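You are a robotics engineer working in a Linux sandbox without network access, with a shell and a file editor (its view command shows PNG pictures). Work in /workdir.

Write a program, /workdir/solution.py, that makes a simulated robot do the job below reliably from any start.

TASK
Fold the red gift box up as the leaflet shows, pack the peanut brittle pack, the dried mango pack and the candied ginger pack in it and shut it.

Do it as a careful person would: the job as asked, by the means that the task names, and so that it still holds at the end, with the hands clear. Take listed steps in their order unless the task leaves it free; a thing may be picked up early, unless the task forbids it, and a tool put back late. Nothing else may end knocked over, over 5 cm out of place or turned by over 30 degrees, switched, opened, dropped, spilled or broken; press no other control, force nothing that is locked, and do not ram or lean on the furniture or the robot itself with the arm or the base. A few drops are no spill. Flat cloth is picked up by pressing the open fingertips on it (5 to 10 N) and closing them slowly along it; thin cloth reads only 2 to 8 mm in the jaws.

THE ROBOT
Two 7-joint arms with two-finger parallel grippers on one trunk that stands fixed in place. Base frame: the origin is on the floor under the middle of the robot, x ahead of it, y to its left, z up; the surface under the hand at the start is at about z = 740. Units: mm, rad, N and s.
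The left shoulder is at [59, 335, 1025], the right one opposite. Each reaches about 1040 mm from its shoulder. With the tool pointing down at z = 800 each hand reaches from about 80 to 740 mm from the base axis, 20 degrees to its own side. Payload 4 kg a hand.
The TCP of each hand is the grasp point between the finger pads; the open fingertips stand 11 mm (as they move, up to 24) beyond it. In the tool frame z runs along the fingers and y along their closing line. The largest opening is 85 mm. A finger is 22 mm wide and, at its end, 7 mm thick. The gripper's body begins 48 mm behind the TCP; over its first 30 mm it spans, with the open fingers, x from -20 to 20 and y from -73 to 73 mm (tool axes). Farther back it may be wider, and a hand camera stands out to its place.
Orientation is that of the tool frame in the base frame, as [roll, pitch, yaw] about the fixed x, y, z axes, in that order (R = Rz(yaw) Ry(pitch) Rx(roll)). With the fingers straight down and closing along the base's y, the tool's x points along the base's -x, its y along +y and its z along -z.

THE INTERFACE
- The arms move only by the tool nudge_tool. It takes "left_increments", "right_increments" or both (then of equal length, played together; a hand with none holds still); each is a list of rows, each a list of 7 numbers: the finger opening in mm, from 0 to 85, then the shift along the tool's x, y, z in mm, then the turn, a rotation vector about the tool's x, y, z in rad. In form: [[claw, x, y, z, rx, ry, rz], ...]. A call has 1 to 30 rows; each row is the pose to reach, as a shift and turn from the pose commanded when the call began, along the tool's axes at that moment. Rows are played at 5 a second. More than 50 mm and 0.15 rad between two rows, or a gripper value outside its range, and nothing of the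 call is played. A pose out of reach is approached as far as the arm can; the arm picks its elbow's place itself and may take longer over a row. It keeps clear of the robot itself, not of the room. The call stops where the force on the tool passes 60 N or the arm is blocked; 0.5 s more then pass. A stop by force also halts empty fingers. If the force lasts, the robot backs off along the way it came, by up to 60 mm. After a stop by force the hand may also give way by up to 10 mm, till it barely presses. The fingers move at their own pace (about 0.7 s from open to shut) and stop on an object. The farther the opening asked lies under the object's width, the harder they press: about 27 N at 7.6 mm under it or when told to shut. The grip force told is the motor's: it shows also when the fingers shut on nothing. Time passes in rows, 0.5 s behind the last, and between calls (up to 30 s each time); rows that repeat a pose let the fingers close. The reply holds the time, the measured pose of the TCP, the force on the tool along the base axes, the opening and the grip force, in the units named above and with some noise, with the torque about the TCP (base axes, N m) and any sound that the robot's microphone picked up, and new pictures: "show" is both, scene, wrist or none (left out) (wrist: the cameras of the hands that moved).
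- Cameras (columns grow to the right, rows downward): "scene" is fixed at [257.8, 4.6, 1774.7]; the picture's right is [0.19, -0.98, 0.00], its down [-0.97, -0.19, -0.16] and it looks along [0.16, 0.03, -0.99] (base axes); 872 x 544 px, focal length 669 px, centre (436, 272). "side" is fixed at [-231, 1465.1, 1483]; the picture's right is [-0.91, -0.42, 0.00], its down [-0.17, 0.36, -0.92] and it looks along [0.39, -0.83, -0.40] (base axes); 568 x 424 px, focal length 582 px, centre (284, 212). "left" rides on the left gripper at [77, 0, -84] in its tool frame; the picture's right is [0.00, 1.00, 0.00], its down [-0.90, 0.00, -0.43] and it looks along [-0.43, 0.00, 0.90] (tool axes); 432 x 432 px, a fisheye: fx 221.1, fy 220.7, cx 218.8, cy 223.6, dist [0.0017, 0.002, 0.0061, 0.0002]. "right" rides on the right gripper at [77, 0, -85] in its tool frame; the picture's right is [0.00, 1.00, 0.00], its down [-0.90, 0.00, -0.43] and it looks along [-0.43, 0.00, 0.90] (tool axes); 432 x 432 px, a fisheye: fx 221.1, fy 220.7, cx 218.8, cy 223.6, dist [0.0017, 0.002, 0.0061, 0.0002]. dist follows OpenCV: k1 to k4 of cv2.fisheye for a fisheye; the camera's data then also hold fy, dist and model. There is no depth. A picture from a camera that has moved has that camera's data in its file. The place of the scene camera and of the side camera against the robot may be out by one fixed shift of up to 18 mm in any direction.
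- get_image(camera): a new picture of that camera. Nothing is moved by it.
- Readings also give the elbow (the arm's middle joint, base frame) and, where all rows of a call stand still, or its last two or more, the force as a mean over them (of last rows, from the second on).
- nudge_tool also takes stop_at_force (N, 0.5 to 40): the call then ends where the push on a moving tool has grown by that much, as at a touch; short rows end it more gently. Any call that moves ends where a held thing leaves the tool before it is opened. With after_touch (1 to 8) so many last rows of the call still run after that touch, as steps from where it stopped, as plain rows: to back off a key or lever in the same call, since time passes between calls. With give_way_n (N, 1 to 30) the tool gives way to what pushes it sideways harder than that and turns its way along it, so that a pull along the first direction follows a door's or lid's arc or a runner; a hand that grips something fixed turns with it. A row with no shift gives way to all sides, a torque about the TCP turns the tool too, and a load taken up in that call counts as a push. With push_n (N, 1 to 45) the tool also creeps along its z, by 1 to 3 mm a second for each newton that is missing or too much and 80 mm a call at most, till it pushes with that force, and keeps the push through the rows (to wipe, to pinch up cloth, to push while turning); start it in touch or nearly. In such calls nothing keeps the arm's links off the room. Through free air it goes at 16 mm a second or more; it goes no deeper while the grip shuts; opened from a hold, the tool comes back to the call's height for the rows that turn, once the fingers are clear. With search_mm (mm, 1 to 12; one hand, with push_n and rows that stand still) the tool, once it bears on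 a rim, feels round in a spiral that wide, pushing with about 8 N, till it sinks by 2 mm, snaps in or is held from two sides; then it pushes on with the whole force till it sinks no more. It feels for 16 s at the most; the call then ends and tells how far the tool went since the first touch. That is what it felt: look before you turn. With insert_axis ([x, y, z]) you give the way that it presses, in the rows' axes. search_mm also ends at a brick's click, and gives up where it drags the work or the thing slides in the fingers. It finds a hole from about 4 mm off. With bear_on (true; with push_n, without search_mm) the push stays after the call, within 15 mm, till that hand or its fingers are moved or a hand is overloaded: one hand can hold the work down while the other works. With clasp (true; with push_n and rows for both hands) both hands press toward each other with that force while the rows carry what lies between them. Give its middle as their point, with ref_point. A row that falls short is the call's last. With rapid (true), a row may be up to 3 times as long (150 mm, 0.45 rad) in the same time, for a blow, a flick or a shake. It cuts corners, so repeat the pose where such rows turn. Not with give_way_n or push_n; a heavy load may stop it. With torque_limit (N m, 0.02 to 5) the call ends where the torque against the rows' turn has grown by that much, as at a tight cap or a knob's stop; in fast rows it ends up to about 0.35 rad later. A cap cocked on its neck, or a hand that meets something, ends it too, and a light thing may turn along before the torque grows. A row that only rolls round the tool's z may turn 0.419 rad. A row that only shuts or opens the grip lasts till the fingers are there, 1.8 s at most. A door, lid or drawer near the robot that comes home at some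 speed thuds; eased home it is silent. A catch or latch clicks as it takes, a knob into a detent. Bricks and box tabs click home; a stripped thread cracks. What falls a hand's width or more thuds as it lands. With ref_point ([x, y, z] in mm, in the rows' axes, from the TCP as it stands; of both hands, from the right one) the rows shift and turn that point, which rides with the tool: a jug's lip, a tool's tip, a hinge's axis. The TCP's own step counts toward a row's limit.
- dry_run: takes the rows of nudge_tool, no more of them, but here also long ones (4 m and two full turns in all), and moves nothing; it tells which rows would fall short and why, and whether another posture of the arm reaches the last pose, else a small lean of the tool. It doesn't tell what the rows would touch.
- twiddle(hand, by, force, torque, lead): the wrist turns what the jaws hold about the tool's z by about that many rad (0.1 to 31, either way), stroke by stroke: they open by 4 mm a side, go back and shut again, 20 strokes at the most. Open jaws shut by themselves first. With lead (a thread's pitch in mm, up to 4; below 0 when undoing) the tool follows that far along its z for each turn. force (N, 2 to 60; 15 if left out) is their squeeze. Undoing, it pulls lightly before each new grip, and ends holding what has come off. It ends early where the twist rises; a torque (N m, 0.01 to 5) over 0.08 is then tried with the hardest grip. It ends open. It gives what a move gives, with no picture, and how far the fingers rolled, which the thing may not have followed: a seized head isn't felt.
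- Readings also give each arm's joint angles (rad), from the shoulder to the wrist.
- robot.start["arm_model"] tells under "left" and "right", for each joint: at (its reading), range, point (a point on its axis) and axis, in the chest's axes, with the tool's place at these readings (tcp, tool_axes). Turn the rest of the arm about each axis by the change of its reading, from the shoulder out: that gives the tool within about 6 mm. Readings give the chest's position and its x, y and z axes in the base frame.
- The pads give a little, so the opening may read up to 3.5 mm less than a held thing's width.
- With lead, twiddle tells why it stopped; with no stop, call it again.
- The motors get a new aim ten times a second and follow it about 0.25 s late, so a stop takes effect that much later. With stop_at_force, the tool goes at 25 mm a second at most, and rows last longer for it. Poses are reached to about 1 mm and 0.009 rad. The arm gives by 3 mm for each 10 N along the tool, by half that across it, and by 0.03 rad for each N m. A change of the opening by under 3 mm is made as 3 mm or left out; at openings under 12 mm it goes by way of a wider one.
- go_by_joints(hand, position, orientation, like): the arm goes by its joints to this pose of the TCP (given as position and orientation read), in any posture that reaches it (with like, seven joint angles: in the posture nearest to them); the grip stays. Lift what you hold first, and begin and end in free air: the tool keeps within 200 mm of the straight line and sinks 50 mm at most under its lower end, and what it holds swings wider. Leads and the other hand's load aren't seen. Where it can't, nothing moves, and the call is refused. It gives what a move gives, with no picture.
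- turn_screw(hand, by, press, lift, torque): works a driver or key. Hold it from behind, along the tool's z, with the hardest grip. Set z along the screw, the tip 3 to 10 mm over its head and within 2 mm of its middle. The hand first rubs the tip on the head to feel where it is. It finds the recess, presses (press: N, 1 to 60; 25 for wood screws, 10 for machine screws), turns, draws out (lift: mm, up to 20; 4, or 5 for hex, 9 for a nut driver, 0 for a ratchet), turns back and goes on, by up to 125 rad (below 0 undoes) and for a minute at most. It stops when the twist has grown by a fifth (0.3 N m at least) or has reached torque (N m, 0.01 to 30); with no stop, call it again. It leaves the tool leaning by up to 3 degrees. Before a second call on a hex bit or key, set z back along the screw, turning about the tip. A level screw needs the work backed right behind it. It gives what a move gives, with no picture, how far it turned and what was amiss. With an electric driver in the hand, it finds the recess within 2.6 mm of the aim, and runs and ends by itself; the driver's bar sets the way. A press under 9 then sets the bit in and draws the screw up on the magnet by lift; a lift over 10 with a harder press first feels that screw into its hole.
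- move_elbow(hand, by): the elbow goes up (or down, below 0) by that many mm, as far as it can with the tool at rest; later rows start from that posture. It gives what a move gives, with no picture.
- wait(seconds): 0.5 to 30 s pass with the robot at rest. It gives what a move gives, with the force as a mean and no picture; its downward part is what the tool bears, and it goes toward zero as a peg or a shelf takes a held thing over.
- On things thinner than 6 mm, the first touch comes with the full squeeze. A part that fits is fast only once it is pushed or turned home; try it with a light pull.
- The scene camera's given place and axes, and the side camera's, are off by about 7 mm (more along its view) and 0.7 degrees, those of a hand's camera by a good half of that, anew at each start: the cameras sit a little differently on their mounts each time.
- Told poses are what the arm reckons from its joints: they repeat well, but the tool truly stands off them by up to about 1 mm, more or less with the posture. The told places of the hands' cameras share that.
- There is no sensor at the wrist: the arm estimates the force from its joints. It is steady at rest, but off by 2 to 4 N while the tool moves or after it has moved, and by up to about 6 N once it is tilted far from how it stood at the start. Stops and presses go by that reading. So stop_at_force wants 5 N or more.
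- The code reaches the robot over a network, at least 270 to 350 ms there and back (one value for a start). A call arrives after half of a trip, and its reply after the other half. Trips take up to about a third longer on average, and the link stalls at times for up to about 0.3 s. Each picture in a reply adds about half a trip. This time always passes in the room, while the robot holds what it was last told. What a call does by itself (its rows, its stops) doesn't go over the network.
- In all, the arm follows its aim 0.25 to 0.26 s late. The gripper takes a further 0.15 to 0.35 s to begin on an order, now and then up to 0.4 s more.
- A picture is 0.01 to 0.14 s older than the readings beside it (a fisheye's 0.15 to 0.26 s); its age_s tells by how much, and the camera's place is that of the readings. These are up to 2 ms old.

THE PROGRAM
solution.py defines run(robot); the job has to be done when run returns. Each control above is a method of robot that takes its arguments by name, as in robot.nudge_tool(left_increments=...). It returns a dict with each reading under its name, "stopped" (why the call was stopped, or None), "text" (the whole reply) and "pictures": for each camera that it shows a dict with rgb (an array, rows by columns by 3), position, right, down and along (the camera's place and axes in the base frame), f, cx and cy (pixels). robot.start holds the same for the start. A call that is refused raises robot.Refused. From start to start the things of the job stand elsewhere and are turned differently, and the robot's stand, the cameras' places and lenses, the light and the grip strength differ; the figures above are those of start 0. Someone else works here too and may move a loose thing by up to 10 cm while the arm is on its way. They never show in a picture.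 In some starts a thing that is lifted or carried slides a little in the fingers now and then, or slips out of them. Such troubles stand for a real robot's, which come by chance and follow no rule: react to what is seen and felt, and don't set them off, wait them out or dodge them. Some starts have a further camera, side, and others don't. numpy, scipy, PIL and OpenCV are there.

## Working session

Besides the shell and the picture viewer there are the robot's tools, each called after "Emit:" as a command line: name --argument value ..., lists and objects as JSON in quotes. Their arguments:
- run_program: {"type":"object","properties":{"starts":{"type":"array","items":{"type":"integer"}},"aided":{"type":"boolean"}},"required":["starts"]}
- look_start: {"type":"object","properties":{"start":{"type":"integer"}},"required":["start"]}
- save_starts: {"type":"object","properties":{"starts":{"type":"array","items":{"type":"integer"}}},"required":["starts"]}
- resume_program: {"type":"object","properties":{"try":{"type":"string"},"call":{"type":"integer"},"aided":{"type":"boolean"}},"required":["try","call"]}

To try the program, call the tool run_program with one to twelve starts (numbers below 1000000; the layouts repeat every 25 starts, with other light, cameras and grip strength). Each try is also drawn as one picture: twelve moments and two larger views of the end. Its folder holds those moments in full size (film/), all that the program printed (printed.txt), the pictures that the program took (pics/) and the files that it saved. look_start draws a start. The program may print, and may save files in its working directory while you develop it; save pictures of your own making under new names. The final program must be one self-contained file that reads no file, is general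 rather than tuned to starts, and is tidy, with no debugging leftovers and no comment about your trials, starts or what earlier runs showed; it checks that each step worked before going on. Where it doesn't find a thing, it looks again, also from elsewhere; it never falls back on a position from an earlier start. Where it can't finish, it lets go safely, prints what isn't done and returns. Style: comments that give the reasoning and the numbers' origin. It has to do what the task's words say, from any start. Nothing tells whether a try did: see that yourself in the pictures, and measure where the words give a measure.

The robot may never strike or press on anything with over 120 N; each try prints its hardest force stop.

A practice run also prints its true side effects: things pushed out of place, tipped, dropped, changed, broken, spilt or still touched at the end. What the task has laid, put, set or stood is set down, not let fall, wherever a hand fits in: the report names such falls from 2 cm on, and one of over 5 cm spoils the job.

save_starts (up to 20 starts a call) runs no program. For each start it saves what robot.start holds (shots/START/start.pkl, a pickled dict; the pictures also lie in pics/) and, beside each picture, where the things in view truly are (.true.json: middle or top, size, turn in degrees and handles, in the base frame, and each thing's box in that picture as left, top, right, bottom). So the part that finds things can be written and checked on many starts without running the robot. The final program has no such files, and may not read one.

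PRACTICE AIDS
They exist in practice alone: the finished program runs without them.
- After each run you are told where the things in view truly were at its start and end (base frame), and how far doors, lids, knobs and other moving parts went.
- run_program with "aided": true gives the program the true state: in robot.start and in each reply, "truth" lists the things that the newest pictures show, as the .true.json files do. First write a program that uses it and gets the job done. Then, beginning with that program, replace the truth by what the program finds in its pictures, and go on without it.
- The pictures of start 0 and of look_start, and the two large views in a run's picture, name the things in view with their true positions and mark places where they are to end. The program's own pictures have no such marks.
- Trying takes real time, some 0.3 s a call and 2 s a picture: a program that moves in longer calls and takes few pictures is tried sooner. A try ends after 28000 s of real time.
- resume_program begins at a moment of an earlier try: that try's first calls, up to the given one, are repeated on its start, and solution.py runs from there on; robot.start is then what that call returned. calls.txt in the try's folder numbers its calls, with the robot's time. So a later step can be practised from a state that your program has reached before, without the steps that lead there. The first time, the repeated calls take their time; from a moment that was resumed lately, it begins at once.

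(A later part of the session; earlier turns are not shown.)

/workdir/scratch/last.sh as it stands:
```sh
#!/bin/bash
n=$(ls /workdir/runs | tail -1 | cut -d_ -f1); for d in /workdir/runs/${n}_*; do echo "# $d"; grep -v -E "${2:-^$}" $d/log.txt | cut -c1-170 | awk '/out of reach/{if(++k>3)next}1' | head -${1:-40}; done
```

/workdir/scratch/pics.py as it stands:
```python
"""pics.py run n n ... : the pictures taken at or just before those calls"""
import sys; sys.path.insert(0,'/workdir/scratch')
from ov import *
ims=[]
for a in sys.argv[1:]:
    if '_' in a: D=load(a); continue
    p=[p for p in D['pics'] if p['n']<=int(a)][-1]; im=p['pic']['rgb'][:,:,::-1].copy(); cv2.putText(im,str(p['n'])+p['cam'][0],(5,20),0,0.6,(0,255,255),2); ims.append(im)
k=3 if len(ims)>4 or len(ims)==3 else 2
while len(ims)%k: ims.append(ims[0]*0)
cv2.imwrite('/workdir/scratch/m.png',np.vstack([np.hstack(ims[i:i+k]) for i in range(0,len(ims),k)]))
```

Emit:
run_program --starts '[2,4,5,21]' --aided true

```text
start 2: the program ran to its end; ended at 834 s after 409 calls; force stops 0; side effects: none; picture: runs/039_start2/film.png
truly, at the start (base frame, mm): red gift box middle [337.0, 224.0, 741.0], turned 4.0 degrees; peanut brittle pack middle [291.0, -127.0, 758.0], turned -113.0 degrees; red gift box inside top [337.0, 226.0, 743.0], turned 4.0 degrees; dried mango pack middle [363.0, -157.0, 758.0], turned -113.0 degrees; candied ginger pack middle [435.0, -187.0, 758.0], turned -113.0 degrees; gift box leaflet middle [674.0, 181.0, 873.0], turned -109.0 degrees; red gift box right side middle [453.0, 232.0, 741.0], turned to 0.0 degrees (shut 90.0, open 0.0); sweets board middle [363.0, -157.0, 744.0], turned -113.0 degrees; red gift box right back ear middle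 [446.0, 329.0, 741.0], turned to 0.0 degrees (shut 90.0, open 0.0); yellow t-shirt middle [691.0, -267.0, 772.0], its own corners (two of the hem, then the upper outer ends) [[589.0, -294.0, 742.0], [678.0, -309.0, 741.0], [764.0, -339.0, 743.0], [653.0, -174.0, 741.0]], the middle of its top edge [787.0, -233.0, 749.0], 23% lying open; red gift box right front ear middle [459.0, 132.0, 741.0], turned to -0.0 degrees (shut 90.0, open 0.0); red gift box back wall middle [331.0, 322.0, 741.0], turned to -0.0 degrees (shut 90.0, open 0.0); red gift box front wall middle [344.0, 126.0, 741.0], turned to -0.0 degrees (shut 90.0, open 0.0); red gift box right lid wing middle [429.0, 425.0, 741.0], turned to 0.0 degrees (shut 90.0, open 0.0); red gift box wall top middle [346.0, 98.0, 741.0], turned to -0.0 degrees (shut 90.0, open 0.0); red gift box inner wall middle [347.0, 72.0, 741.0], turned to 0.0 degrees (shut 90.0, open 0.0)
truly, at the end (base frame, mm): red gift box middle [386.0, 255.0, 741.0], turned -12.0 degrees; peanut brittle pack middle [437.0, 248.0, 753.0], turned -102.0 degrees; red gift box inside top [387.0, 257.0, 743.0], turned -12.0 degrees; dried mango pack middle [395.0, 253.0, 753.0], turned -102.0 degrees; candied ginger pack middle [333.0, 271.0, 753.0], turned -102.0 degrees; red gift box left front ear middle [311.0, 198.0, 766.0], turned to 89.6 degrees (shut 90.0, open 0.0); red gift box wall top middle [372.0, 185.0, 790.0], turned to 89.0 degrees (shut 90.0, open 0.0); red gift box front wall middle [371.0, 182.0, 766.0], turned to 89.4 degrees (shut 90.0, open 0.0); red gift box inner wall middle [373.0, 189.0, 766.0], turned to 90.2 degrees (shut 90.0, open 0.0); red gift box lid flap middle [373.0, 194.0, 773.0], turned to 88.1 degrees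 (shut 90.0, open 0.0); red gift box left back ear middle [337.0, 338.0, 766.0], turned to 89.4 degrees (shut 90.0, open 0.0); red gift box back wall middle [402.0, 329.0, 766.0], turned to 87.3 degrees (shut 90.0, open 0.0); red gift box right front ear middle [433.0, 173.0, 766.0], turned to 89.6 degrees (shut 90.0, open 0.0); red gift box left side middle [297.0, 274.0, 766.0], turned to 89.5 degrees (shut 90.0, open 0.0); red gift box left lid wing middle [304.0, 276.0, 773.0], turned to 96.0 degrees (shut 90.0, open 0.0); red gift box right back ear middle [464.0, 311.0, 766.0], turned to 89.4 degrees (shut 90.0, open 0.0)
truly, parts that move: red gift box right side turns from 90 (shut) to 0 (open) degrees: 0 at the start, 0 to 160 on the way, 89.5 at the end; red gift box right back ear turns from 90 (shut) to 0 (open) degrees: 0 at the start, -75.8 to 149.8 on the way, 89.4 at the end; red gift box right front ear turns from 90 (shut) to 0 (open) degrees: -0 at the start, -75.9 to 149 on the way, 89.6 at the end; red gift box back wall turns from 90 (shut) to 0 (open) degrees: -0 at the start, -0.3 to 90.5 on the way, 87.3 at the end; red gift box front wall turns from 90 (shut) to 0 (open) degrees: -0 at the start, -0.1 to 90.6 on the way, 89.4 at the end; red gift box right lid wing turns from 90 (shut) to 0 (open) degrees: 0 at the start, 0 to 163.8 on the way, 94.9 at the end; red gift box wall top turns from 90 (shut) to 0 (open) degrees: -0 at the start, -0 to 90.5 on the way, 89 at the end; red gift box inner wall turns from 90 (shut) to 0 (open) degrees: 0 at the start, 0 to 125 on the way, 90.2 at the end

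start 4: the program ran to its end; ended at 734 s after 391 calls; force stops 0; side effects: none; picture: runs/039_start4/film.png
truly, at the start (base frame, mm): red gift box middle [354.0, 330.0, 741.0], turned 1.0 degrees; peanut brittle pack middle [269.0, -214.0, 758.0], turned -50.0 degrees; red gift box inside top [354.0, 332.0, 743.0], turned 1.0 degrees; dried mango pack middle [329.0, -164.0, 758.0], turned -50.0 degrees; candied ginger pack middle [388.0, -113.0, 758.0], turned -50.0 degrees; red gift box right back ear middle [468.0, 430.0, 741.0], turned to 0.0 degrees (shut 90.0, open 0.0); red gift box right side middle [470.0, 332.0, 741.0], turned to 0.0 degrees (shut 90.0, open 0.0); red gift box right lid wing middle [456.0, 526.0, 741.0], turned to 0.0 degrees (shut 90.0, open 0.0); red gift box back wall middle [352.0, 428.0, 741.0], turned to -0.0 degrees (shut 90.0, open 0.0); red gift box right front ear middle [471.0, 232.0, 741.0], turned to -0.0 degrees (shut 90.0, open 0.0); red gift box lid middle [351.0, 521.0, 741.0], turned to -0.0 degrees (shut 90.0, open 0.0); red gift box front wall middle [355.0, 232.0, 741.0], turned to -0.0 degrees (shut 90.0, open 0.0); red gift box wall top middle [356.0, 204.0, 741.0], turned to -0.0 degrees (shut 90.0, open 0.0); sweets board middle [329.0, -164.0, 744.0], turned -50.0 degrees; red gift box inner wall middle [356.0, 177.0, 741.0], turned to 0.0 degrees (shut 90.0, open 0.0); gift box leaflet middle [661.0, 122.0, 873.0], turned -107.0 degrees
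truly, at the end (base frame, mm): red gift box middle [389.0, 243.0, 741.0], turned -12.0 degrees; peanut brittle pack middle [439.0, 236.0, 753.0], turned -103.0 degrees; red gift box inside top [389.0, 245.0, 743.0], turned -12.0 degrees; dried mango pack middle [397.0, 244.0, 753.0], turned -103.0 degrees; candied ginger pack middle [335.0, 258.0, 753.0], turned -102.0 degrees; red gift box left front ear middle [312.0, 187.0, 766.0], turned to 89.6 degrees (shut 90.0, open 0.0); red gift box wall top middle [373.0, 174.0, 790.0], turned to 88.9 degrees (shut 90.0, open 0.0); red gift box front wall middle [373.0, 171.0, 766.0], turned to 89.4 degrees (shut 90.0, open 0.0); red gift box inner wall middle [374.0, 178.0, 766.0], turned to 90.2 degrees (shut 90.0, open 0.0); red gift box lid flap middle [375.0, 182.0, 769.0], turned to 86.8 degrees (shut 90.0, open 0.0); red gift box left back ear middle [341.0, 326.0, 766.0], turned to 89.4 degrees (shut 90.0, open 0.0); red gift box back wall middle [405.0, 317.0, 766.0], turned to 87.4 degrees (shut 90.0, open 0.0); red gift box right front ear middle [434.0, 160.0, 766.0], turned to 89.6 degrees (shut 90.0, open 0.0); red gift box left side middle [299.0, 263.0, 766.0], turned to 89.5 degrees (shut 90.0, open 0.0); red gift box left lid wing middle [306.0, 266.0, 771.0], turned to 94.4 degrees (shut 90.0, open 0.0); red gift box right back ear middle [467.0, 299.0, 766.0], turned to 89.4 degrees (shut 90.0, open 0.0)
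truly, parts that move: red gift box right back ear turns from 90 (shut) to 0 (open) degrees: 0 at the start, -75.7 to 148 on the way, 89.4 at the end; red gift box right side turns from 90 (shut) to 0 (open) degrees: 0 at the start, 0 to 160 on the way, 89.1 at the end; red gift box right lid wing turns from 90 (shut) to 0 (open) degrees: 0 at the start, 0 to 163.8 on the way, 94.6 at the end; red gift box back wall turns from 90 (shut) to 0 (open) degrees: -0 at the start, -0.7 to 90.5 on the way, 87.4 at the end; red gift box right front ear turns from 90 (shut) to 0 (open) degrees: -0 at the start, -75.8 to 149.5 on the way, 89.6 at the end; red gift box lid turns from 90 (shut) to 0 (open) degrees: -0 at the start, -1.9 to 92.9 on the way, 92.8 at the end; red gift box front wall turns from 90 (shut) to 0 (open) degrees: -0 at the start, -0.1 to 90.6 on the way, 89.4 at the end; red gift box wall top turns from 90 (shut) to 0 (open) degrees: -0 at the start, -0.4 to 90.5 on the way, 88.9 at the end

start 5: the program ran to its end; ended at 1141 s after 628 calls; force stops 0; side effects: none; picture: runs/039_start5/film.png
truly, at the start (base frame, mm): red gift box middle [461.0, 304.0, 741.0], turned 179.0 degrees; peanut brittle pack middle [481.0, -107.0, 758.0], turned -159.0 degrees; red gift box inside top [461.0, 303.0, 743.0], turned 179.0 degrees; dried mango pack middle [508.0, -180.0, 758.0], turned -159.0 degrees; candied ginger pack middle [536.0, -253.0, 758.0], turned -159.0 degrees; red gift box back wall middle [459.0, 206.0, 741.0], turned to -0.0 degrees (shut 90.0, open 0.0); red gift box left back ear middle [575.0, 205.0, 741.0], turned to 0.0 degrees (shut 90.0, open 0.0); red gift box lid middle [458.0, 113.0, 741.0], turned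 to -0.0 degrees (shut 90.0, open 0.0); red gift box left side middle [576.0, 303.0, 741.0], turned to 0.0 degrees (shut 90.0, open 0.0); red gift box left lid wing middle [563.0, 109.0, 741.0], turned to 0.0 degrees (shut 90.0, open 0.0); gift box leaflet middle [749.0, 218.0, 873.0], turned -79.0 degrees; red gift box right back ear middle [344.0, 208.0, 741.0], turned to 0.0 degrees (shut 90.0, open 0.0); sweets board middle [508.0, -180.0, 744.0], turned -159.0 degrees; red gift box right side middle [345.0, 306.0, 741.0], turned to 0.0 degrees (shut 90.0, open 0.0); red gift box right lid wing middle [352.0, 112.0, 741.0], turned to 0.0 degrees (shut 90.0, open 0.0); red gift box front wall middle [462.0, 403.0, 741.0], turned to -0.0 degrees (shut 90.0, open 0.0)
truly, at the end (base frame, mm): red gift box middle [432.0, 290.0, 741.0], turned 177.0 degrees; peanut brittle pack middle [479.0, 280.0, 753.0], turned -94.0 degrees; red gift box inside top [432.0, 288.0, 743.0], turned 177.0 degrees; dried mango pack middle [462.0, -17.0, 761.0], turned -147.0 degrees; candied ginger pack middle [416.0, 283.0, 753.0], turned -93.0 degrees; sweets board middle [510.0, -183.0, 744.0], turned -159.0 degrees; red gift box right front ear middle [373.0, 364.0, 766.0], turned to 89.6 degrees (shut 90.0, open 0.0); red gift box wall top middle [435.0, 361.0, 790.0], turned to 84.4 degrees (shut 90.0, open 0.0); red gift box front wall middle [435.0, 364.0, 766.0], turned to 89.4 degrees (shut 90.0, open 0.0); red gift box inner wall middle [435.0, 357.0, 767.0], turned to 94.7 degrees (shut 90.0, open 0.0); yellow t-shirt middle [741.0, -267.0, 772.0], its own corners (two of the hem, then the upper outer ends) [[639.0, -294.0, 742.0], [728.0, -308.0, 741.0], [814.0, -339.0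, 743.0], [703.0, -173.0, 741.0]], the middle of its top edge [837.0, -233.0, 749.0], 23% lying open; red gift box left front ear middle [498.0, 357.0, 766.0], turned to 89.6 degrees (shut 90.0, open 0.0); red gift box lid flap middle [418.0, 24.0, 760.0], turned to 74.1 degrees (shut 90.0, open 0.0); red gift box right side middle [340.0, 294.0, 766.0], turned to 88.9 degrees (shut 90.0, open 0.0); red gift box left lid wing middle [507.0, 91.0, 760.0], turned to 96.8 degrees (shut 90.0, open 0.0); red gift box left side middle [524.0, 285.0, 766.0], turned to 88.9 degrees (shut 90.0, open 0.0)
truly, parts that move: red gift box back wall turns from 90 (shut) to 0 (open) degrees: -0 at the start, -1.8 to 1.6 on the way, 0 at the end; red gift box left back ear turns from 90 (shut) to 0 (open) degrees: 0 at the start, -75.1 to 149.1 on the way, 82 at the end; red gift box lid turns from 90 (shut) to 0 (open) degrees: -0 at the start, -0.6 to 0.1 on the way, -0 at the end; red gift box left side turns from 90 (shut) to 0 (open) degrees: 0 at the start, 0 to 159.8 on the way, 88.9 at the end; red gift box left lid wing turns from 90 (shut) to 0 (open) degrees: 0 at the start, 0 to 167.1 on the way, 96.8 at the end; red gift box right back ear turns from 90 (shut) to 0 (open) degrees: 0 at the start, -75.3 to 147 on the way, 82.5 at the end; red gift box right side turns from 90 (shut) to 0 (open) degrees: 0 at the start, 0 to 159.8 on the way, 88.9 at the end; red gift box right lid wing turns from 90 (shut) to 0 (open) degrees: 0 at the start, 0 to 168.2 on the way, 97.5 at the end

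start 21: the program ran to its end; ended at 848 s after 444 calls; force stops 0; side effects: none; picture: runs/039_start21/film.png
truly, at the start (base frame, mm): red gift box middle [612.0, 246.0, 741.0], turned 178.0 degrees; peanut brittle pack middle [570.0, -182.0, 758.0], turned -175.0 degrees; red gift box inside top [612.0, 245.0, 743.0], turned 178.0 degrees; dried mango pack middle [576.0, -259.0, 758.0], turned -175.0 degrees; candied ginger pack middle [582.0, -337.0, 758.0], turned -175.0 degrees; red gift box right back ear middle [494.0, 152.0, 741.0], turned to 0.0 degrees (shut 90.0, open 0.0); red gift box right lid wing middle [501.0, 55.0, 741.0], turned to 0.0 degrees (shut 90.0, open 0.0); red gift box back wall middle [609.0, 148.0, 741.0], turned to -0.0 degrees (shut 90.0, open 0.0); sweets board middle [576.0, -259.0, 744.0], turned -175.0 degrees; red gift box lid middle [606.0, 55.0, 741.0], turned to -0.0 degrees (shut 90.0, open 0.0); red gift box right side middle [497.0, 250.0, 741.0], turned to 0.0 degrees (shut 90.0, open 0.0); red gift box lid flap middle [604.0, -33.0, 741.0], turned to 0.0 degrees (shut 90.0, open 0.0); red gift box left back ear middle [725.0, 145.0, 741.0], turned to 0.0 degrees (shut 90.0, open 0.0); red gift box left lid wing middle [712.0, 49.0, 741.0], turned to 0.0 degrees (shut 90.0, open 0.0); red gift box right front ear middle [500.0, 350.0, 741.0], turned to -0.0 degrees (shut 90.0, open 0.0); red gift box front wall middle [615.0, 345.0, 741.0], turned to -0.0 degrees (shut 90.0, open 0.0)
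truly, at the end (base frame, mm): red gift box middle [557.0, 217.0, 741.0], turned 174.0 degrees; peanut brittle pack middle [607.0, 203.0, 753.0], turned -97.0 degrees; red gift box inside top [557.0, 215.0, 743.0], turned 174.0 degrees; dried mango pack middle [565.0, 208.0, 753.0], turned -97.0 degrees; candied ginger pack middle [499.0, 215.0, 753.0], turned -94.0 degrees; red gift box right front ear middle [502.0, 294.0, 766.0], turned to 89.6 degrees (shut 90.0, open 0.0); red gift box wall top middle [564.0, 287.0, 790.0], turned to 83.0 degrees (shut 90.0, open 0.0); red gift box front wall middle [564.0, 291.0, 766.0], turned to 89.4 degrees (shut 90.0, open 0.0); red gift box inner wall middle [564.0, 284.0, 767.0], turned to 96.1 degrees (shut 90.0, open 0.0); red gift box lid flap middle [563.0, 279.0, 773.0], turned to 88.2 degrees (shut 90.0, open 0.0); red gift box right back ear middle [486.0, 153.0, 766.0], turned to 89.4 degrees (shut 90.0, open 0.0); red gift box back wall middle [550.0, 142.0, 766.0], turned to 87.3 degrees (shut 90.0, open 0.0); red gift box left front ear middle [626.0, 281.0, 766.0], turned to 89.6 degrees (shut 90.0, open 0.0); red gift box right side middle [466.0, 226.0, 766.0], turned to 89.5 degrees (shut 90.0, open 0.0); red gift box right lid wing middle [472.0, 221.0, 773.0], turned to 94.9 degrees (shut 90.0, open 0.0); red gift box left back ear middle [614.0, 140.0, 766.0], turned to 89.4 degrees (shut 90.0, open 0.0)
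truly, parts that move: red gift box right back ear turns from 90 (shut) to 0 (open) degrees: 0 at the start, -74 to 148.9 on the way, 89.4 at the end; red gift box right lid wing turns from 90 (shut) to 0 (open) degrees: 0 at the start, 0 to 164.3 on the way, 94.9 at the end; red gift box back wall turns from 90 (shut) to 0 (open) degrees: -0 at the start, -1.5 to 90.5 on the way, 87.3 at the end; red gift box lid turns from 90 (shut) to 0 (open) degrees: -0 at the start, -1.9 to 92.2 on the way, 91.2 at the end; red gift box right side turns from 90 (shut) to 0 (open) degrees: 0 at the start, 0 to 159.4 on the way, 89.5 at the end; red gift box lid flap turns from 90 (shut) to 0 (open) degrees: 0 at the start, -3.9 to 130.1 on the way, 88.2 at the end; red gift box left back ear turns from 90 (shut) to 0 (open) degrees: 0 at the start, -70.4 to 148.4 on the way, 89.4 at the end; red gift box left lid wing turns from 90 (shut) to 0 (open) degrees: 0 at the start, 0 to 171.4 on the way, 102 at the end
```

```bash
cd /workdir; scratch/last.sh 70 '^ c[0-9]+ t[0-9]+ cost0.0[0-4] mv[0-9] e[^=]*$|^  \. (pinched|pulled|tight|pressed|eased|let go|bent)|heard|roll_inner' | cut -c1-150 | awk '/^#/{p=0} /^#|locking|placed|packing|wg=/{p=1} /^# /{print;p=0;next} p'
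```

```text
# /workdir/runs/039_start2
 c198 t400 cost0.01 mv4 e0.4,0.1,-0.2 Fwg=97/95
 c224 t449 cost0.01 mv4 e-0.6,-0.2,0.3 Nwg=99/96
 c247 t497 cost0.01 mv2 e-0.5,0.9,0.1 fl=77/73
  STOP c313 carry 4 (right hand): the held thing left the tool
packing: stopped in row 4 (right hand): the held thing left the tool
placed [-55.1   9.4  52.1]
  . lifted c355 e [-0.6 -2.5  0. ] tilt 1 ('F', [1, 0, -6], [-1, -1, 0]) fl=-5 bw=82 Fbe=89 Nbe=89
 c362 t749 cost0.01 mv3 e-0.3,0.4 bw=25/25 fl=34/29
  . refolded c369 e [ 1.6 -0.8 -0.5] tilt 0 ('F', [-1, 3, -2], [1, 0, 0]) fl=130 bw=14 Fbe=83 Nbe=83
 c375 t775 cost0.01 mv3 e-0.2,0.3 bw=16/18 fl=77/75
  . bw 48 c382 e [-0.8 -0.2  0.3] tilt 0 ('F', [0, 0, -2], [0, 0, 0]) ('F', [-1, 0, 0], [1, 0, 0]) fl=75 L=2
  . bw 76 c385 e [-1.   0.2  0. ] tilt 0 ('F', [1, 1, -2], [0, 0, 0]) ('F', [0, 0, 0], [0, 0, -1]) L=7 bw=81
  . lid 66 c388 e [-1.   0.7] tilt 0 ('F', [0, 1, -3], [0, 0, 0]) ('F', [1, 0, 3], [1, 0, 0]) L=69 bw=90 Fbe=90 Nbe=90
  . tucked c391 e [-1.2 -0.3] tilt 0 ('F', [-1, 5, -3], [0, 1, 0]) ('F', [0, -1, 6], [0, -2, 1]) fl=98 bw=89
  . lowered c394 e [-1.2 -0.3] tilt 0 ('F', [0, 5, -6], [0, 2, -3]) ('F', [-1, -4, 15], [1, -3, 4]) fl=96 L=83
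  . entered c397 e [-1.2 -0.3] tilt 0 ('F', [-2, 3, -2], [-1, 0, -1]) ('F', [2, 0, 5], [0, 0, -1]) fl=92 L=88 bw=90
  . home c400 e [-1.   0.2  0. ] tilt 0 ('F', [-2, 1, -2], [0, 0, 0]) ('F', [0, -1, 25], [1, 0, 8]) L=93 fl=88
 c406 t828 cost0.02 mv2 e-1.2,0.3,-0.1 bw=87/87 L=84/91 fl=89/88 Nbe=88/89
 c409 t833 cost0.01 mv3 e-0.3,-0.5,0.2 Fbe=88/89
DONE
end c409 t833 elbow (546.0, 'shut_lid') end 785.0
# /workdir/runs/039_start21
 c208 t393 cost0.01 mv3 e-0.5,-0.6,0.0 Fwg=79
  TEXT c209 hold right hand out of reach, (row 13: joint 4 at its end ; short by 14.0 mm and 0.105 rad)
 c230 t434 cost0.01 mv3 e-0.1,-0.3,0.1 Fwg=86
  TEXT c231 hold right hand out of reach, (row 13: joint 4 at its end ; short by 13.0 mm and 0.105 rad)
 c251 t475 cost0.01 mv3 e0.1,-0.3,-0.0 Fwg=100/102
 c278 t522 cost0.00 mv3 e0.5,-0.4,0.1 Nwg=97/95
 c300 t566 cost0.01 mv2 e0.2,0.2,0.1 fl=76/73
placed [-57.    9.2  52.1]
  . lifted c390 e [ 0.2 -1.6  0.1] tilt 1 ('F', [1, -1, -7], [-1, -2, -2]) fl=-4 bw=83 Fbe=89 Nbe=89
 c397 t764 cost0.01 mv2 e0.1,-0.0 bw=18/25 L=7/-2 fl=27/30
  . refolded c404 e [ 0.1 -0.3 -0.8] tilt 0 ('F', [0, -1, 6], [0, 0, 0]) fl=130 bw=15 Fbe=82 Nbe=82
 c410 t792 cost0.01 mv3 e-0.1,0.1 bw=16/19 fl=76/75
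  . bw 48 c417 e [-0.4 -0.8  0.4] tilt 0 ('F', [0, 0, 3], [-1, 0, 0]) ('F', [0, 1, 1], [-1, -1, 0]) fl=75 L=2
  . bw 76 c420 e [-0.2 -0.6  0.5] tilt 0 ('F', [-1, 1, 4], [-1, 0, 0]) ('F', [-1, 0, 2], [-1, -1, -1]) L=7 bw=82
  . lid 66 c423 e [-0.2 -0.8] tilt 0 ('F', [-1, 1, 4], [-1, 0, 0]) ('F', [0, -1, 4], [0, -1, 0]) L=69 bw=90 Nbe=90 Fbe=90
  . tucked c426 e [-0.2 -0.8] tilt 0 ('F', [-3, 4, 1], [0, 1, 0]) ('F', [1, -3, 6], [-1, -2, 1]) fl=101
  . lowered c429 e [-0.2 -0.8] tilt 0 ('F', [-1, 3, 0], [-1, 2, -1]) ('F', [-3, -6, 12], [0, -2, 6]) fl=100 L=79
  . entered c432 e [-0.2 -0.8] tilt 0 ('F', [0, 1, 1], [0, 0, 0]) ('F', [-1, 0, 4], [0, -1, 1]) fl=93 L=87
  . home c435 e [-0.1 -1.   0.5] tilt 0 ('F', [0, 0, 2], [-1, 0, 0]) ('F', [-3, -1, 12], [-1, 1, 8]) L=92 fl=88
 c441 t842 cost0.01 mv2 e-1.1,-0.9,0.3 bw=86/87 L=90/91 fl=90/88 Nbe=88/89
 c444 t847 cost0.01 mv3 e0.3,-1.0,0.5 Fbe=88/89
DONE
end c444 t847 elbow (602.1, 'raise_front_wall') end 740.0
# /workdir/runs/039_start4
 c199 t371 cost0.01 mv2 e-0.2,0.2,0.1 Fwg=96/95
 c225 t415 cost0.01 mv5 e-0.2,0.5,0.1 Nwg=97/94
 c247 t460 cost0.01 mv3 e-0.5,0.3,0.4 fl=74/71
placed [-54.1   8.7  50.9]
  . lifted c337 e [ 0.2 -0.5 -0.1] tilt 1 ('F', [1, -2, -7], [0, 0, 0]) fl=-4 bw=82 Fbe=89 Nbe=89
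 c344 t654 cost0.01 mv0 e0.4,0.4 bw=23/25 fl=29/29
  . refolded c351 e [ 0.7 -0.4 -0.1] tilt 0 ('F', [-1, 0, 3], [1, 0, 0]) fl=130 bw=14 Fbe=82 Nbe=83
 c357 t678 cost0.01 mv1 e-0.1,0.4 bw=16/19 fl=75/75
  . bw 48 c364 e [ 0.  -0.5  0.2] tilt 0 ('F', [-1, 1, -2], [0, 0, 1]) ('F', [-1, -3, 0], [0, 0, 0]) fl=75 L=3
  . bw 76 c367 e [ 0.  -0.3  0.2] tilt 0 ('F', [0, 1, -2], [0, 0, 1]) ('F', [1, -4, -1], [0, 0, 1]) L=7 bw=82
  . lid 66 c370 e [ 0.1 -0.4] tilt 0 ('F', [0, 2, -2], [0, 0, 1]) ('F', [1, -3, 2], [0, 0, 1]) L=68 bw=90 Nbe=90 Fbe=90
  . tucked c373 e [ 0.1 -0.4] tilt 0 ('F', [0, 3, -3], [0, 1, 0]) ('F', [-1, -5, 4], [0, -1, 2]) fl=101
  . lowered c376 e [ 0.1 -0.4] tilt 0 ('F', [1, 4, -5], [1, 3, -2]) ('F', [-1, -6, 11], [0, -2, 4]) fl=96 L=83
  . entered c379 e [ 0.1 -0.4] tilt 0 ('F', [1, 2, -1], [0, 0, 0]) ('F', [1, -4, 3], [0, 0, 1]) wt=89 fl=93 L=86
  . home c382 e [ 0.4 -1.  -0.3] tilt 0 ('F', [1, 1, -1], [0, 0, 0]) ('F', [-2, -5, 22], [0, 0, 7]) L=93 fl=87
 c388 t728 cost0.03 mv2 e-1.2,-0.3,-0.0 bw=87/87 L=94/93 fl=97/87 Nbe=88/89
 c391 t733 cost0.01 mv2 e0.6,-0.4,0.1 Fbe=88/89
DONE
end c391 t733 elbow (550.9, 'shut_lid') end 740.0
# /workdir/runs/039_start5
 c337 t595 cost0.01 mv2 e-0.7,0.9,0.2 Fwg=99/97
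 slide [447.8 282.9  -2.4] [-16.   0.  -1.] slack -6
 c347 t608 cost0.01 mv10 e-0.6,0.7,0.2 
 c374 t655 cost0.00 mv3 e-0.3,0.2,0.1 Nwg=99/98
 c397 t700 cost0.01 mv4 e-1.0,0.2,0.3 fl=75/74
  STOP c437 carry 7 (right hand): the held thing left the tool
packing: stopped in row 7 (right hand): the held thing left the tool
packing: no pack was found
packing: no pack was found
packing: no pack was found
packing: no pack was found
packing: no pack was found
packing: no pack was found
packing: no pack was found
FAILED Failed('packing')
end c628 t1141 elbow (637.0, 'raise_front_wall') end 788.0
```

```bash
cd /workdir && sed -n '1,/Fwg=99/p' runs/039_start5/log.txt | tail -n +8| grep -v "roll_inner" | cut -c1-170; echo; grep -E "bent|let go|wg=" runs/039_start21/log.txt | cut -c1-150; grep -E "bent|let go" runs/039_start[24]/log.txt | cut -c16-150; python3 scratch/pics.py 039_start5 446 449 451 454 456 459
```

```text
  . pinched c133 e [-0.6  0.3 -0. ] tilt 0 ('F', [1, 0, 1], [0, -1, 1]) iw=30 wt=6 Nbe=83 Fbe=82 fw=4 Ns=87 Fs=87 Ffe=84 Nfe=82
  . pulled c136 e [-0.6  1.   0.2] tilt 1 ('F', [2, 3, -4], [0, 0, 1]) iw=17 wt=2 fw=80 Ffe=88 Nfe=88 Ns=85
 c142 t281 cost0.01 mv2 e-0.3,1.6,0.1 fw=42/42 iw=12/17
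  . tight 10.4 c158 e [-1.3  1.1  0.3] tilt 0 ('F', [2, 0, 0], [1, 0, -1]) Ffe=90 wt=57 iw=122 fw=91 Nfe=90 Ns=88
  . pressed 9.5 c165 e [-1.3  2.3 -0.8] tilt 2 ('F', [-7, -10, 30], [0, 4, 25]) wt=61 iw=118
  . eased 13.7 c168 e [-1.3  2.6 -1.3] tilt 2 ('F', [-6, -7, 27], [0, 6, 24]) wt=70 iw=104
  . pressed 9.5 c177 e [-0.3  2.6 -0.6] tilt 2 ('F', [-7, -11, 30], [0, 4, 24]) wt=64 iw=115
  . eased 13.2 c180 e [-0.3  2.8 -1.3] tilt 2 ('F', [-6, -6, 28], [1, 6, 24]) wt=70 iw=106 bw=-2
  . pressed 9.5 c190 e [ 2.7  2.3 -0.4] tilt 1 ('F', [-7, -12, 31], [0, 4, 25]) wt=65 iw=115
  . eased 13.2 c193 e [ 2.   2.8 -1. ] tilt 3 ('F', [-6, -7, 29], [1, 7, 24]) wt=70 iw=107
 c199 t374 cost0.00 mv10 e-0.1,1.9,-0.1 fw=51/52 wt=46/40 iw=68/72 Ffe=90/86 Ns=90/88 Nfe=90/86
  . tight 9.2 c213 e [-0.9  1.   0.1] tilt 0 ('F', [-2, 0, 1], [0, 1, -1]) wt=60 iw=120 bw=0
  . pressed 9.5 c220 e [-0.4  2.  -0.6] tilt 2 ('F', [-9, -11, 31], [0, 4, 25]) wt=64 iw=116
  . eased 16.0 c223 e [-0.7  2.2 -0.9] tilt 3 ('F', [-6, -6, 28], [1, 6, 24]) wt=70 iw=108
  . pressed 9.5 c233 e [ 1.3  2.2 -0.9] tilt 2 ('F', [-8, -10, 30], [0, 4, 24]) wt=64 iw=116
  . eased 16.5 c236 e [ 1.1  3.  -1.3] tilt 3 ('F', [-5, -4, 27], [1, 6, 24]) wt=70 iw=106
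  . pressed 9.5 c245 e [ 2.6  1.7 -0.8] tilt 1 ('F', [-7, -12, 29], [1, 3, 24]) wt=65 iw=115
  . eased 13.2 c248 e [ 2.3  2.  -1.1] tilt 3 ('F', [-6, -8, 28], [1, 5, 24]) wt=70 iw=107
 c254 t462 cost0.00 mv8 e0.0,1.5,-0.2 iw=76/72
  . tight 9.2 c269 e [-1.1  0.9  0. ] tilt 0 ('F', [1, 0, 1], [0, 1, -1]) wt=59 iw=120
  . pressed 9.5 c277 e [-1.1  1.9 -0.7] tilt 1 ('F', [-8, -10, 32], [0, 3, 25]) wt=63 iw=116
  . eased 13.2 c280 e [-1.1  2.7 -0.9] tilt 2 ('F', [-7, -6, 29], [0, 6, 24]) wt=70 iw=106 bw=-2
  . pressed 9.5 c289 e [-0.1  1.4 -0.5] tilt 2 ('F', [-7, -12, 31], [1, 3, 24]) wt=66 iw=114
  . eased 13.2 c292 e [-0.3  2.2 -1. ] tilt 3 ('F', [-6, -6, 29], [1, 6, 24]) wt=70 iw=109
  . pressed 9.5 c302 e [ 0.9  1.9 -0.7] tilt 2 ('F', [-8, -12, 31], [0, 4, 24]) wt=67 iw=113
  TEXT c303 pinch heard: click, click
  . eased 16.0 c305 e [ 0.7  2.7 -1. ] tilt 3 ('F', [-5, -6, 26], [1, 6, 22]) wt=84 iw=95 Fs=89
 c311 t549 cost0.00 mv8 e-0.7,0.9,0.1 fw=90/89 wt=83/84 iw=97/95 Fs=91
  . bent c329 e [-0.3  1.7 -0.3] tilt 0 ('F', [1, -2, 4], [1, 0, 1]) Fwg=166 bw=-0
  . let go c333 e [-0.3  1.7 -0.3] tilt 0 ('F', [-1, -1, 0], [1, 0, -2]) Fwg=97
 c337 t595 cost0.01 mv2 e-0.7,0.9,0.2 Fwg=99/97

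  . bent c200 e [0.1 0.4 0.1] tilt 0 ('F', [0, -1, 4], [0, 0, 5]) Fwg=161
  . let go c204 e [0.1 0.4 0.1] tilt 0 ('F', [0, 2, -1], [-1, 0, 0]) Fwg=75
 c208 t393 cost0.01 mv3 e-0.5,-0.6,0.0 Fwg=79
  . bent c222 e [-0.2  0.7  0. ] tilt 0 ('F', [1, -2, 2], [-1, 1, 2]) Fwg=170
  . let go c226 e [-0.2  0.7  0. ] tilt 0 ('F', [0, 2, 0], [-1, 0, 0]) Fwg=83
 c230 t434 cost0.01 mv3 e-0.1,-0.3,0.1 Fwg=86
  . bent c243 e [ 0.2  0.7 -0.2] tilt 0 ('F', [1, 1, 3], [0, 0, 2]) Fwg=171
  . let go c247 e [ 0.2  0.7 -0.2] tilt 0 ('F', [0, 0, 0], [0, -1, 1]) Fwg=102
 c251 t475 cost0.01 mv3 e0.1,-0.3,-0.0 Fwg=100/102
  . bent c270 e [ 1.6  0.4 -0.1] tilt 0 ('F', [-1, 0, 3], [0, 0, 2]) Nwg=164
  . let go c274 e [ 1.6  0.4 -0.1] tilt 0 ('F', [-1, 1, 0], [-1, 0, 0]) Nwg=95
 c278 t522 cost0.00 mv3 e0.5,-0.4,0.1 Nwg=97/95
/log.txt:  . bent c190 e [-3.5  0.  -0.4] tilt 0 ('F', [1, 1, 6], [0, 0, 1]) Fwg=163
/log.txt:  . let go c194 e [-3.5  0.  -0.4] tilt 0 ('F', [-1, 2, 0], [0, 0, -1]) Fwg=95
/log.txt:  . bent c216 e [4.9 1.5 0. ] tilt 0 ('F', [1, 1, 4], [1, 0, 0]) Nwg=165
/log.txt:  . let go c220 e [4.9 1.5 0. ] tilt 0 ('F', [-1, 1, -1], [0, 0, -1]) Nwg=96
/log.txt:  . bent c191 e [-3.   1.7 -0.3] tilt 0 ('F', [-1, -1, 7], [-1, 0, 2]) Fwg=163
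/log.txt:  . let go c195 e [-3.   1.7 -0.3] tilt 0 ('F', [1, -1, 0], [0, 1, 0]) Fwg=95
/log.txt:  . bent c217 e [5.5 2.7 0.4] tilt 0 ('F', [1, 0, 7], [1, 0, 1]) Nwg=163
/log.txt:  . let go c221 e [5.5 2.7 0.4] tilt 0 ('F', [0, -3, 2], [0, 1, 0]) Nwg=94
```

View /workdir/scratch/m.png

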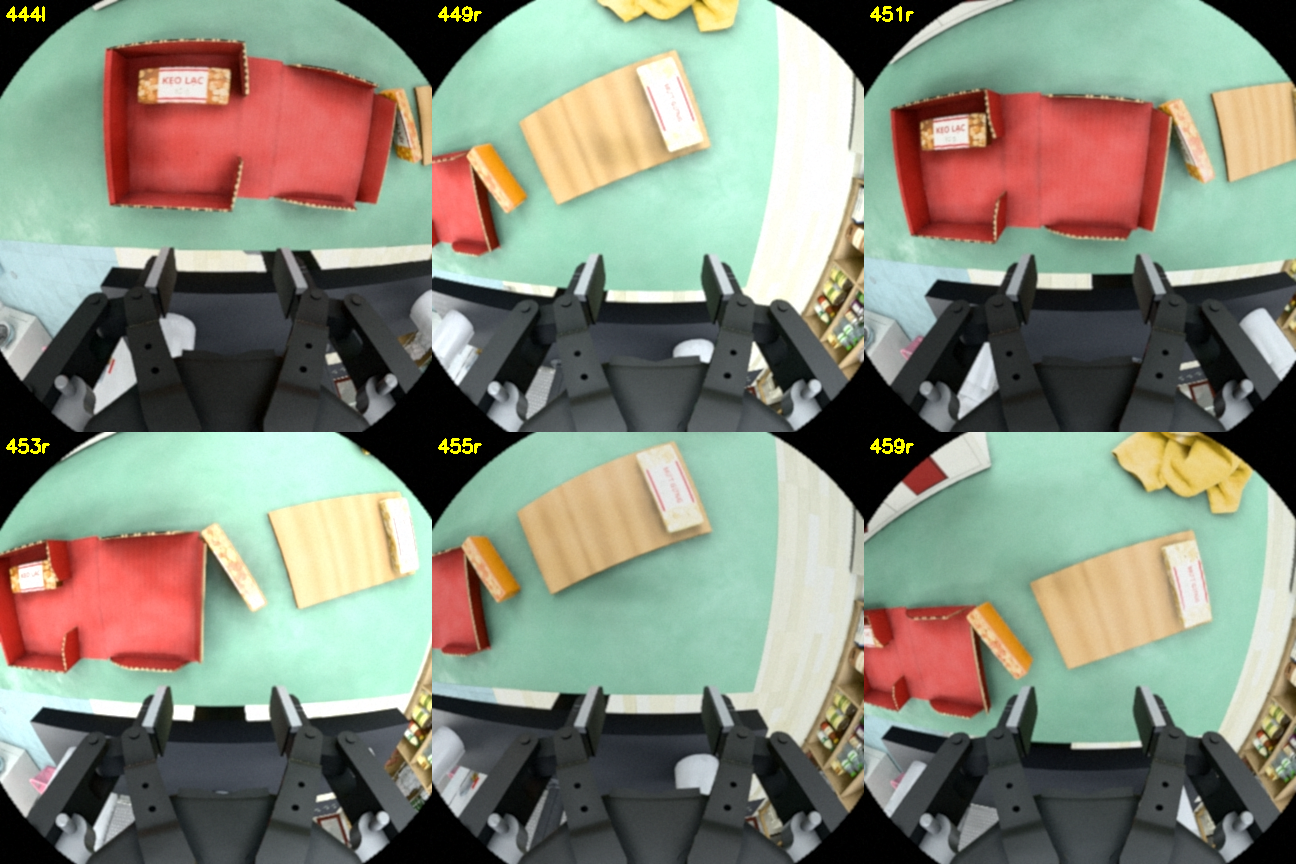

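```bash
cd /workdir && for d in runs/03[679]_*; do echo -n "${d:5}: "; grep -E "^  \. (pressed|eased)|heard: click" $d/log.txt | head -9 | sed -E "s/.*heard.*/CLICK/; s/  \. (p|e)[a-z]+ ([0-9.]+) c[0-9]+ e .*tilt ([0-9]+) \('F', (\[[^]]*\]), \[[^]]*, ([-0-9]+)\]\).*/\1\2 t\3 \4 z\5;/" | grep -v "^e" | tr -d ' ' | tr '\n' ' '; echo; done
```

```text
036_start0: p9.7t2[-10,-12,34]z30; p9.7t1[-8,-14,37]z32; CLICK 
036_start13: p9.2t0[-5,-4,39]z15; CLICK 
036_start2: p9.2t0[2,0,31]z7; CLICK p9.6t0[1,-1,40]z8; 
036_start20: p9.2t0[1,12,15]z16; p9.5t2[-3,-12,42]z29; p10.1t2[-7,-13,45]z34; CLICK 
036_start21: p9.6t2[-10,-9,34]z31; p9.6t2[-11,-12,36]z32; CLICK 
036_start22: p9.2t1[-10,-11,35]z29; p9.6t0[0,8,20]z18; p9.6t2[-11,-12,38]z31; CLICK 
037_start13: p9.2t1[-5,-5,42]z19; CLICK 
037_start16: p9.2t0[-8,-4,39]z17; CLICK 
037_start18: p9.3t1[-3,-10,37]z20; p9.6t1[-3,-9,38]z21; CLICK 
037_start2: p9.2t0[0,-3,41]z11; CLICK 
037_start21: p9.6t2[-10,-10,34]z29; p9.6t1[-8,-10,33]z29; CLICK 
037_start4: p9.2t0[-2,-4,38]z10; p9.2t0[-3,-5,39]z11; CLICK 
037_start5: p9.5t2[-9,-11,33]z29; p9.5t2[-9,-10,32]z28; p9.5t2[-8,-12,32]z28; p9.5t2[-9,-13,38]z30; CLICK 
037_start9: p9.6t2[-5,-16,38]z29; p9.6t2[-5,-15,37]z29; CLICK 
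039_start2: p9.2t0[1,-4,40]z9; CLICK 
039_start21: p9.3t2[-8,-6,29]z26; p9.6t1[-8,-9,30]z25; CLICK 
039_start4: p9.2t0[0,-4,39]z11; CLICK 
039_start5: p9.5t2[-7,-10,30]z25; p9.5t2[-7,-11,30]z24; p9.5t1[-7,-12,31]z25; p9.5t2[-9,-11,31]z25; p9.5t2[-8,-10,30]z24; 
```

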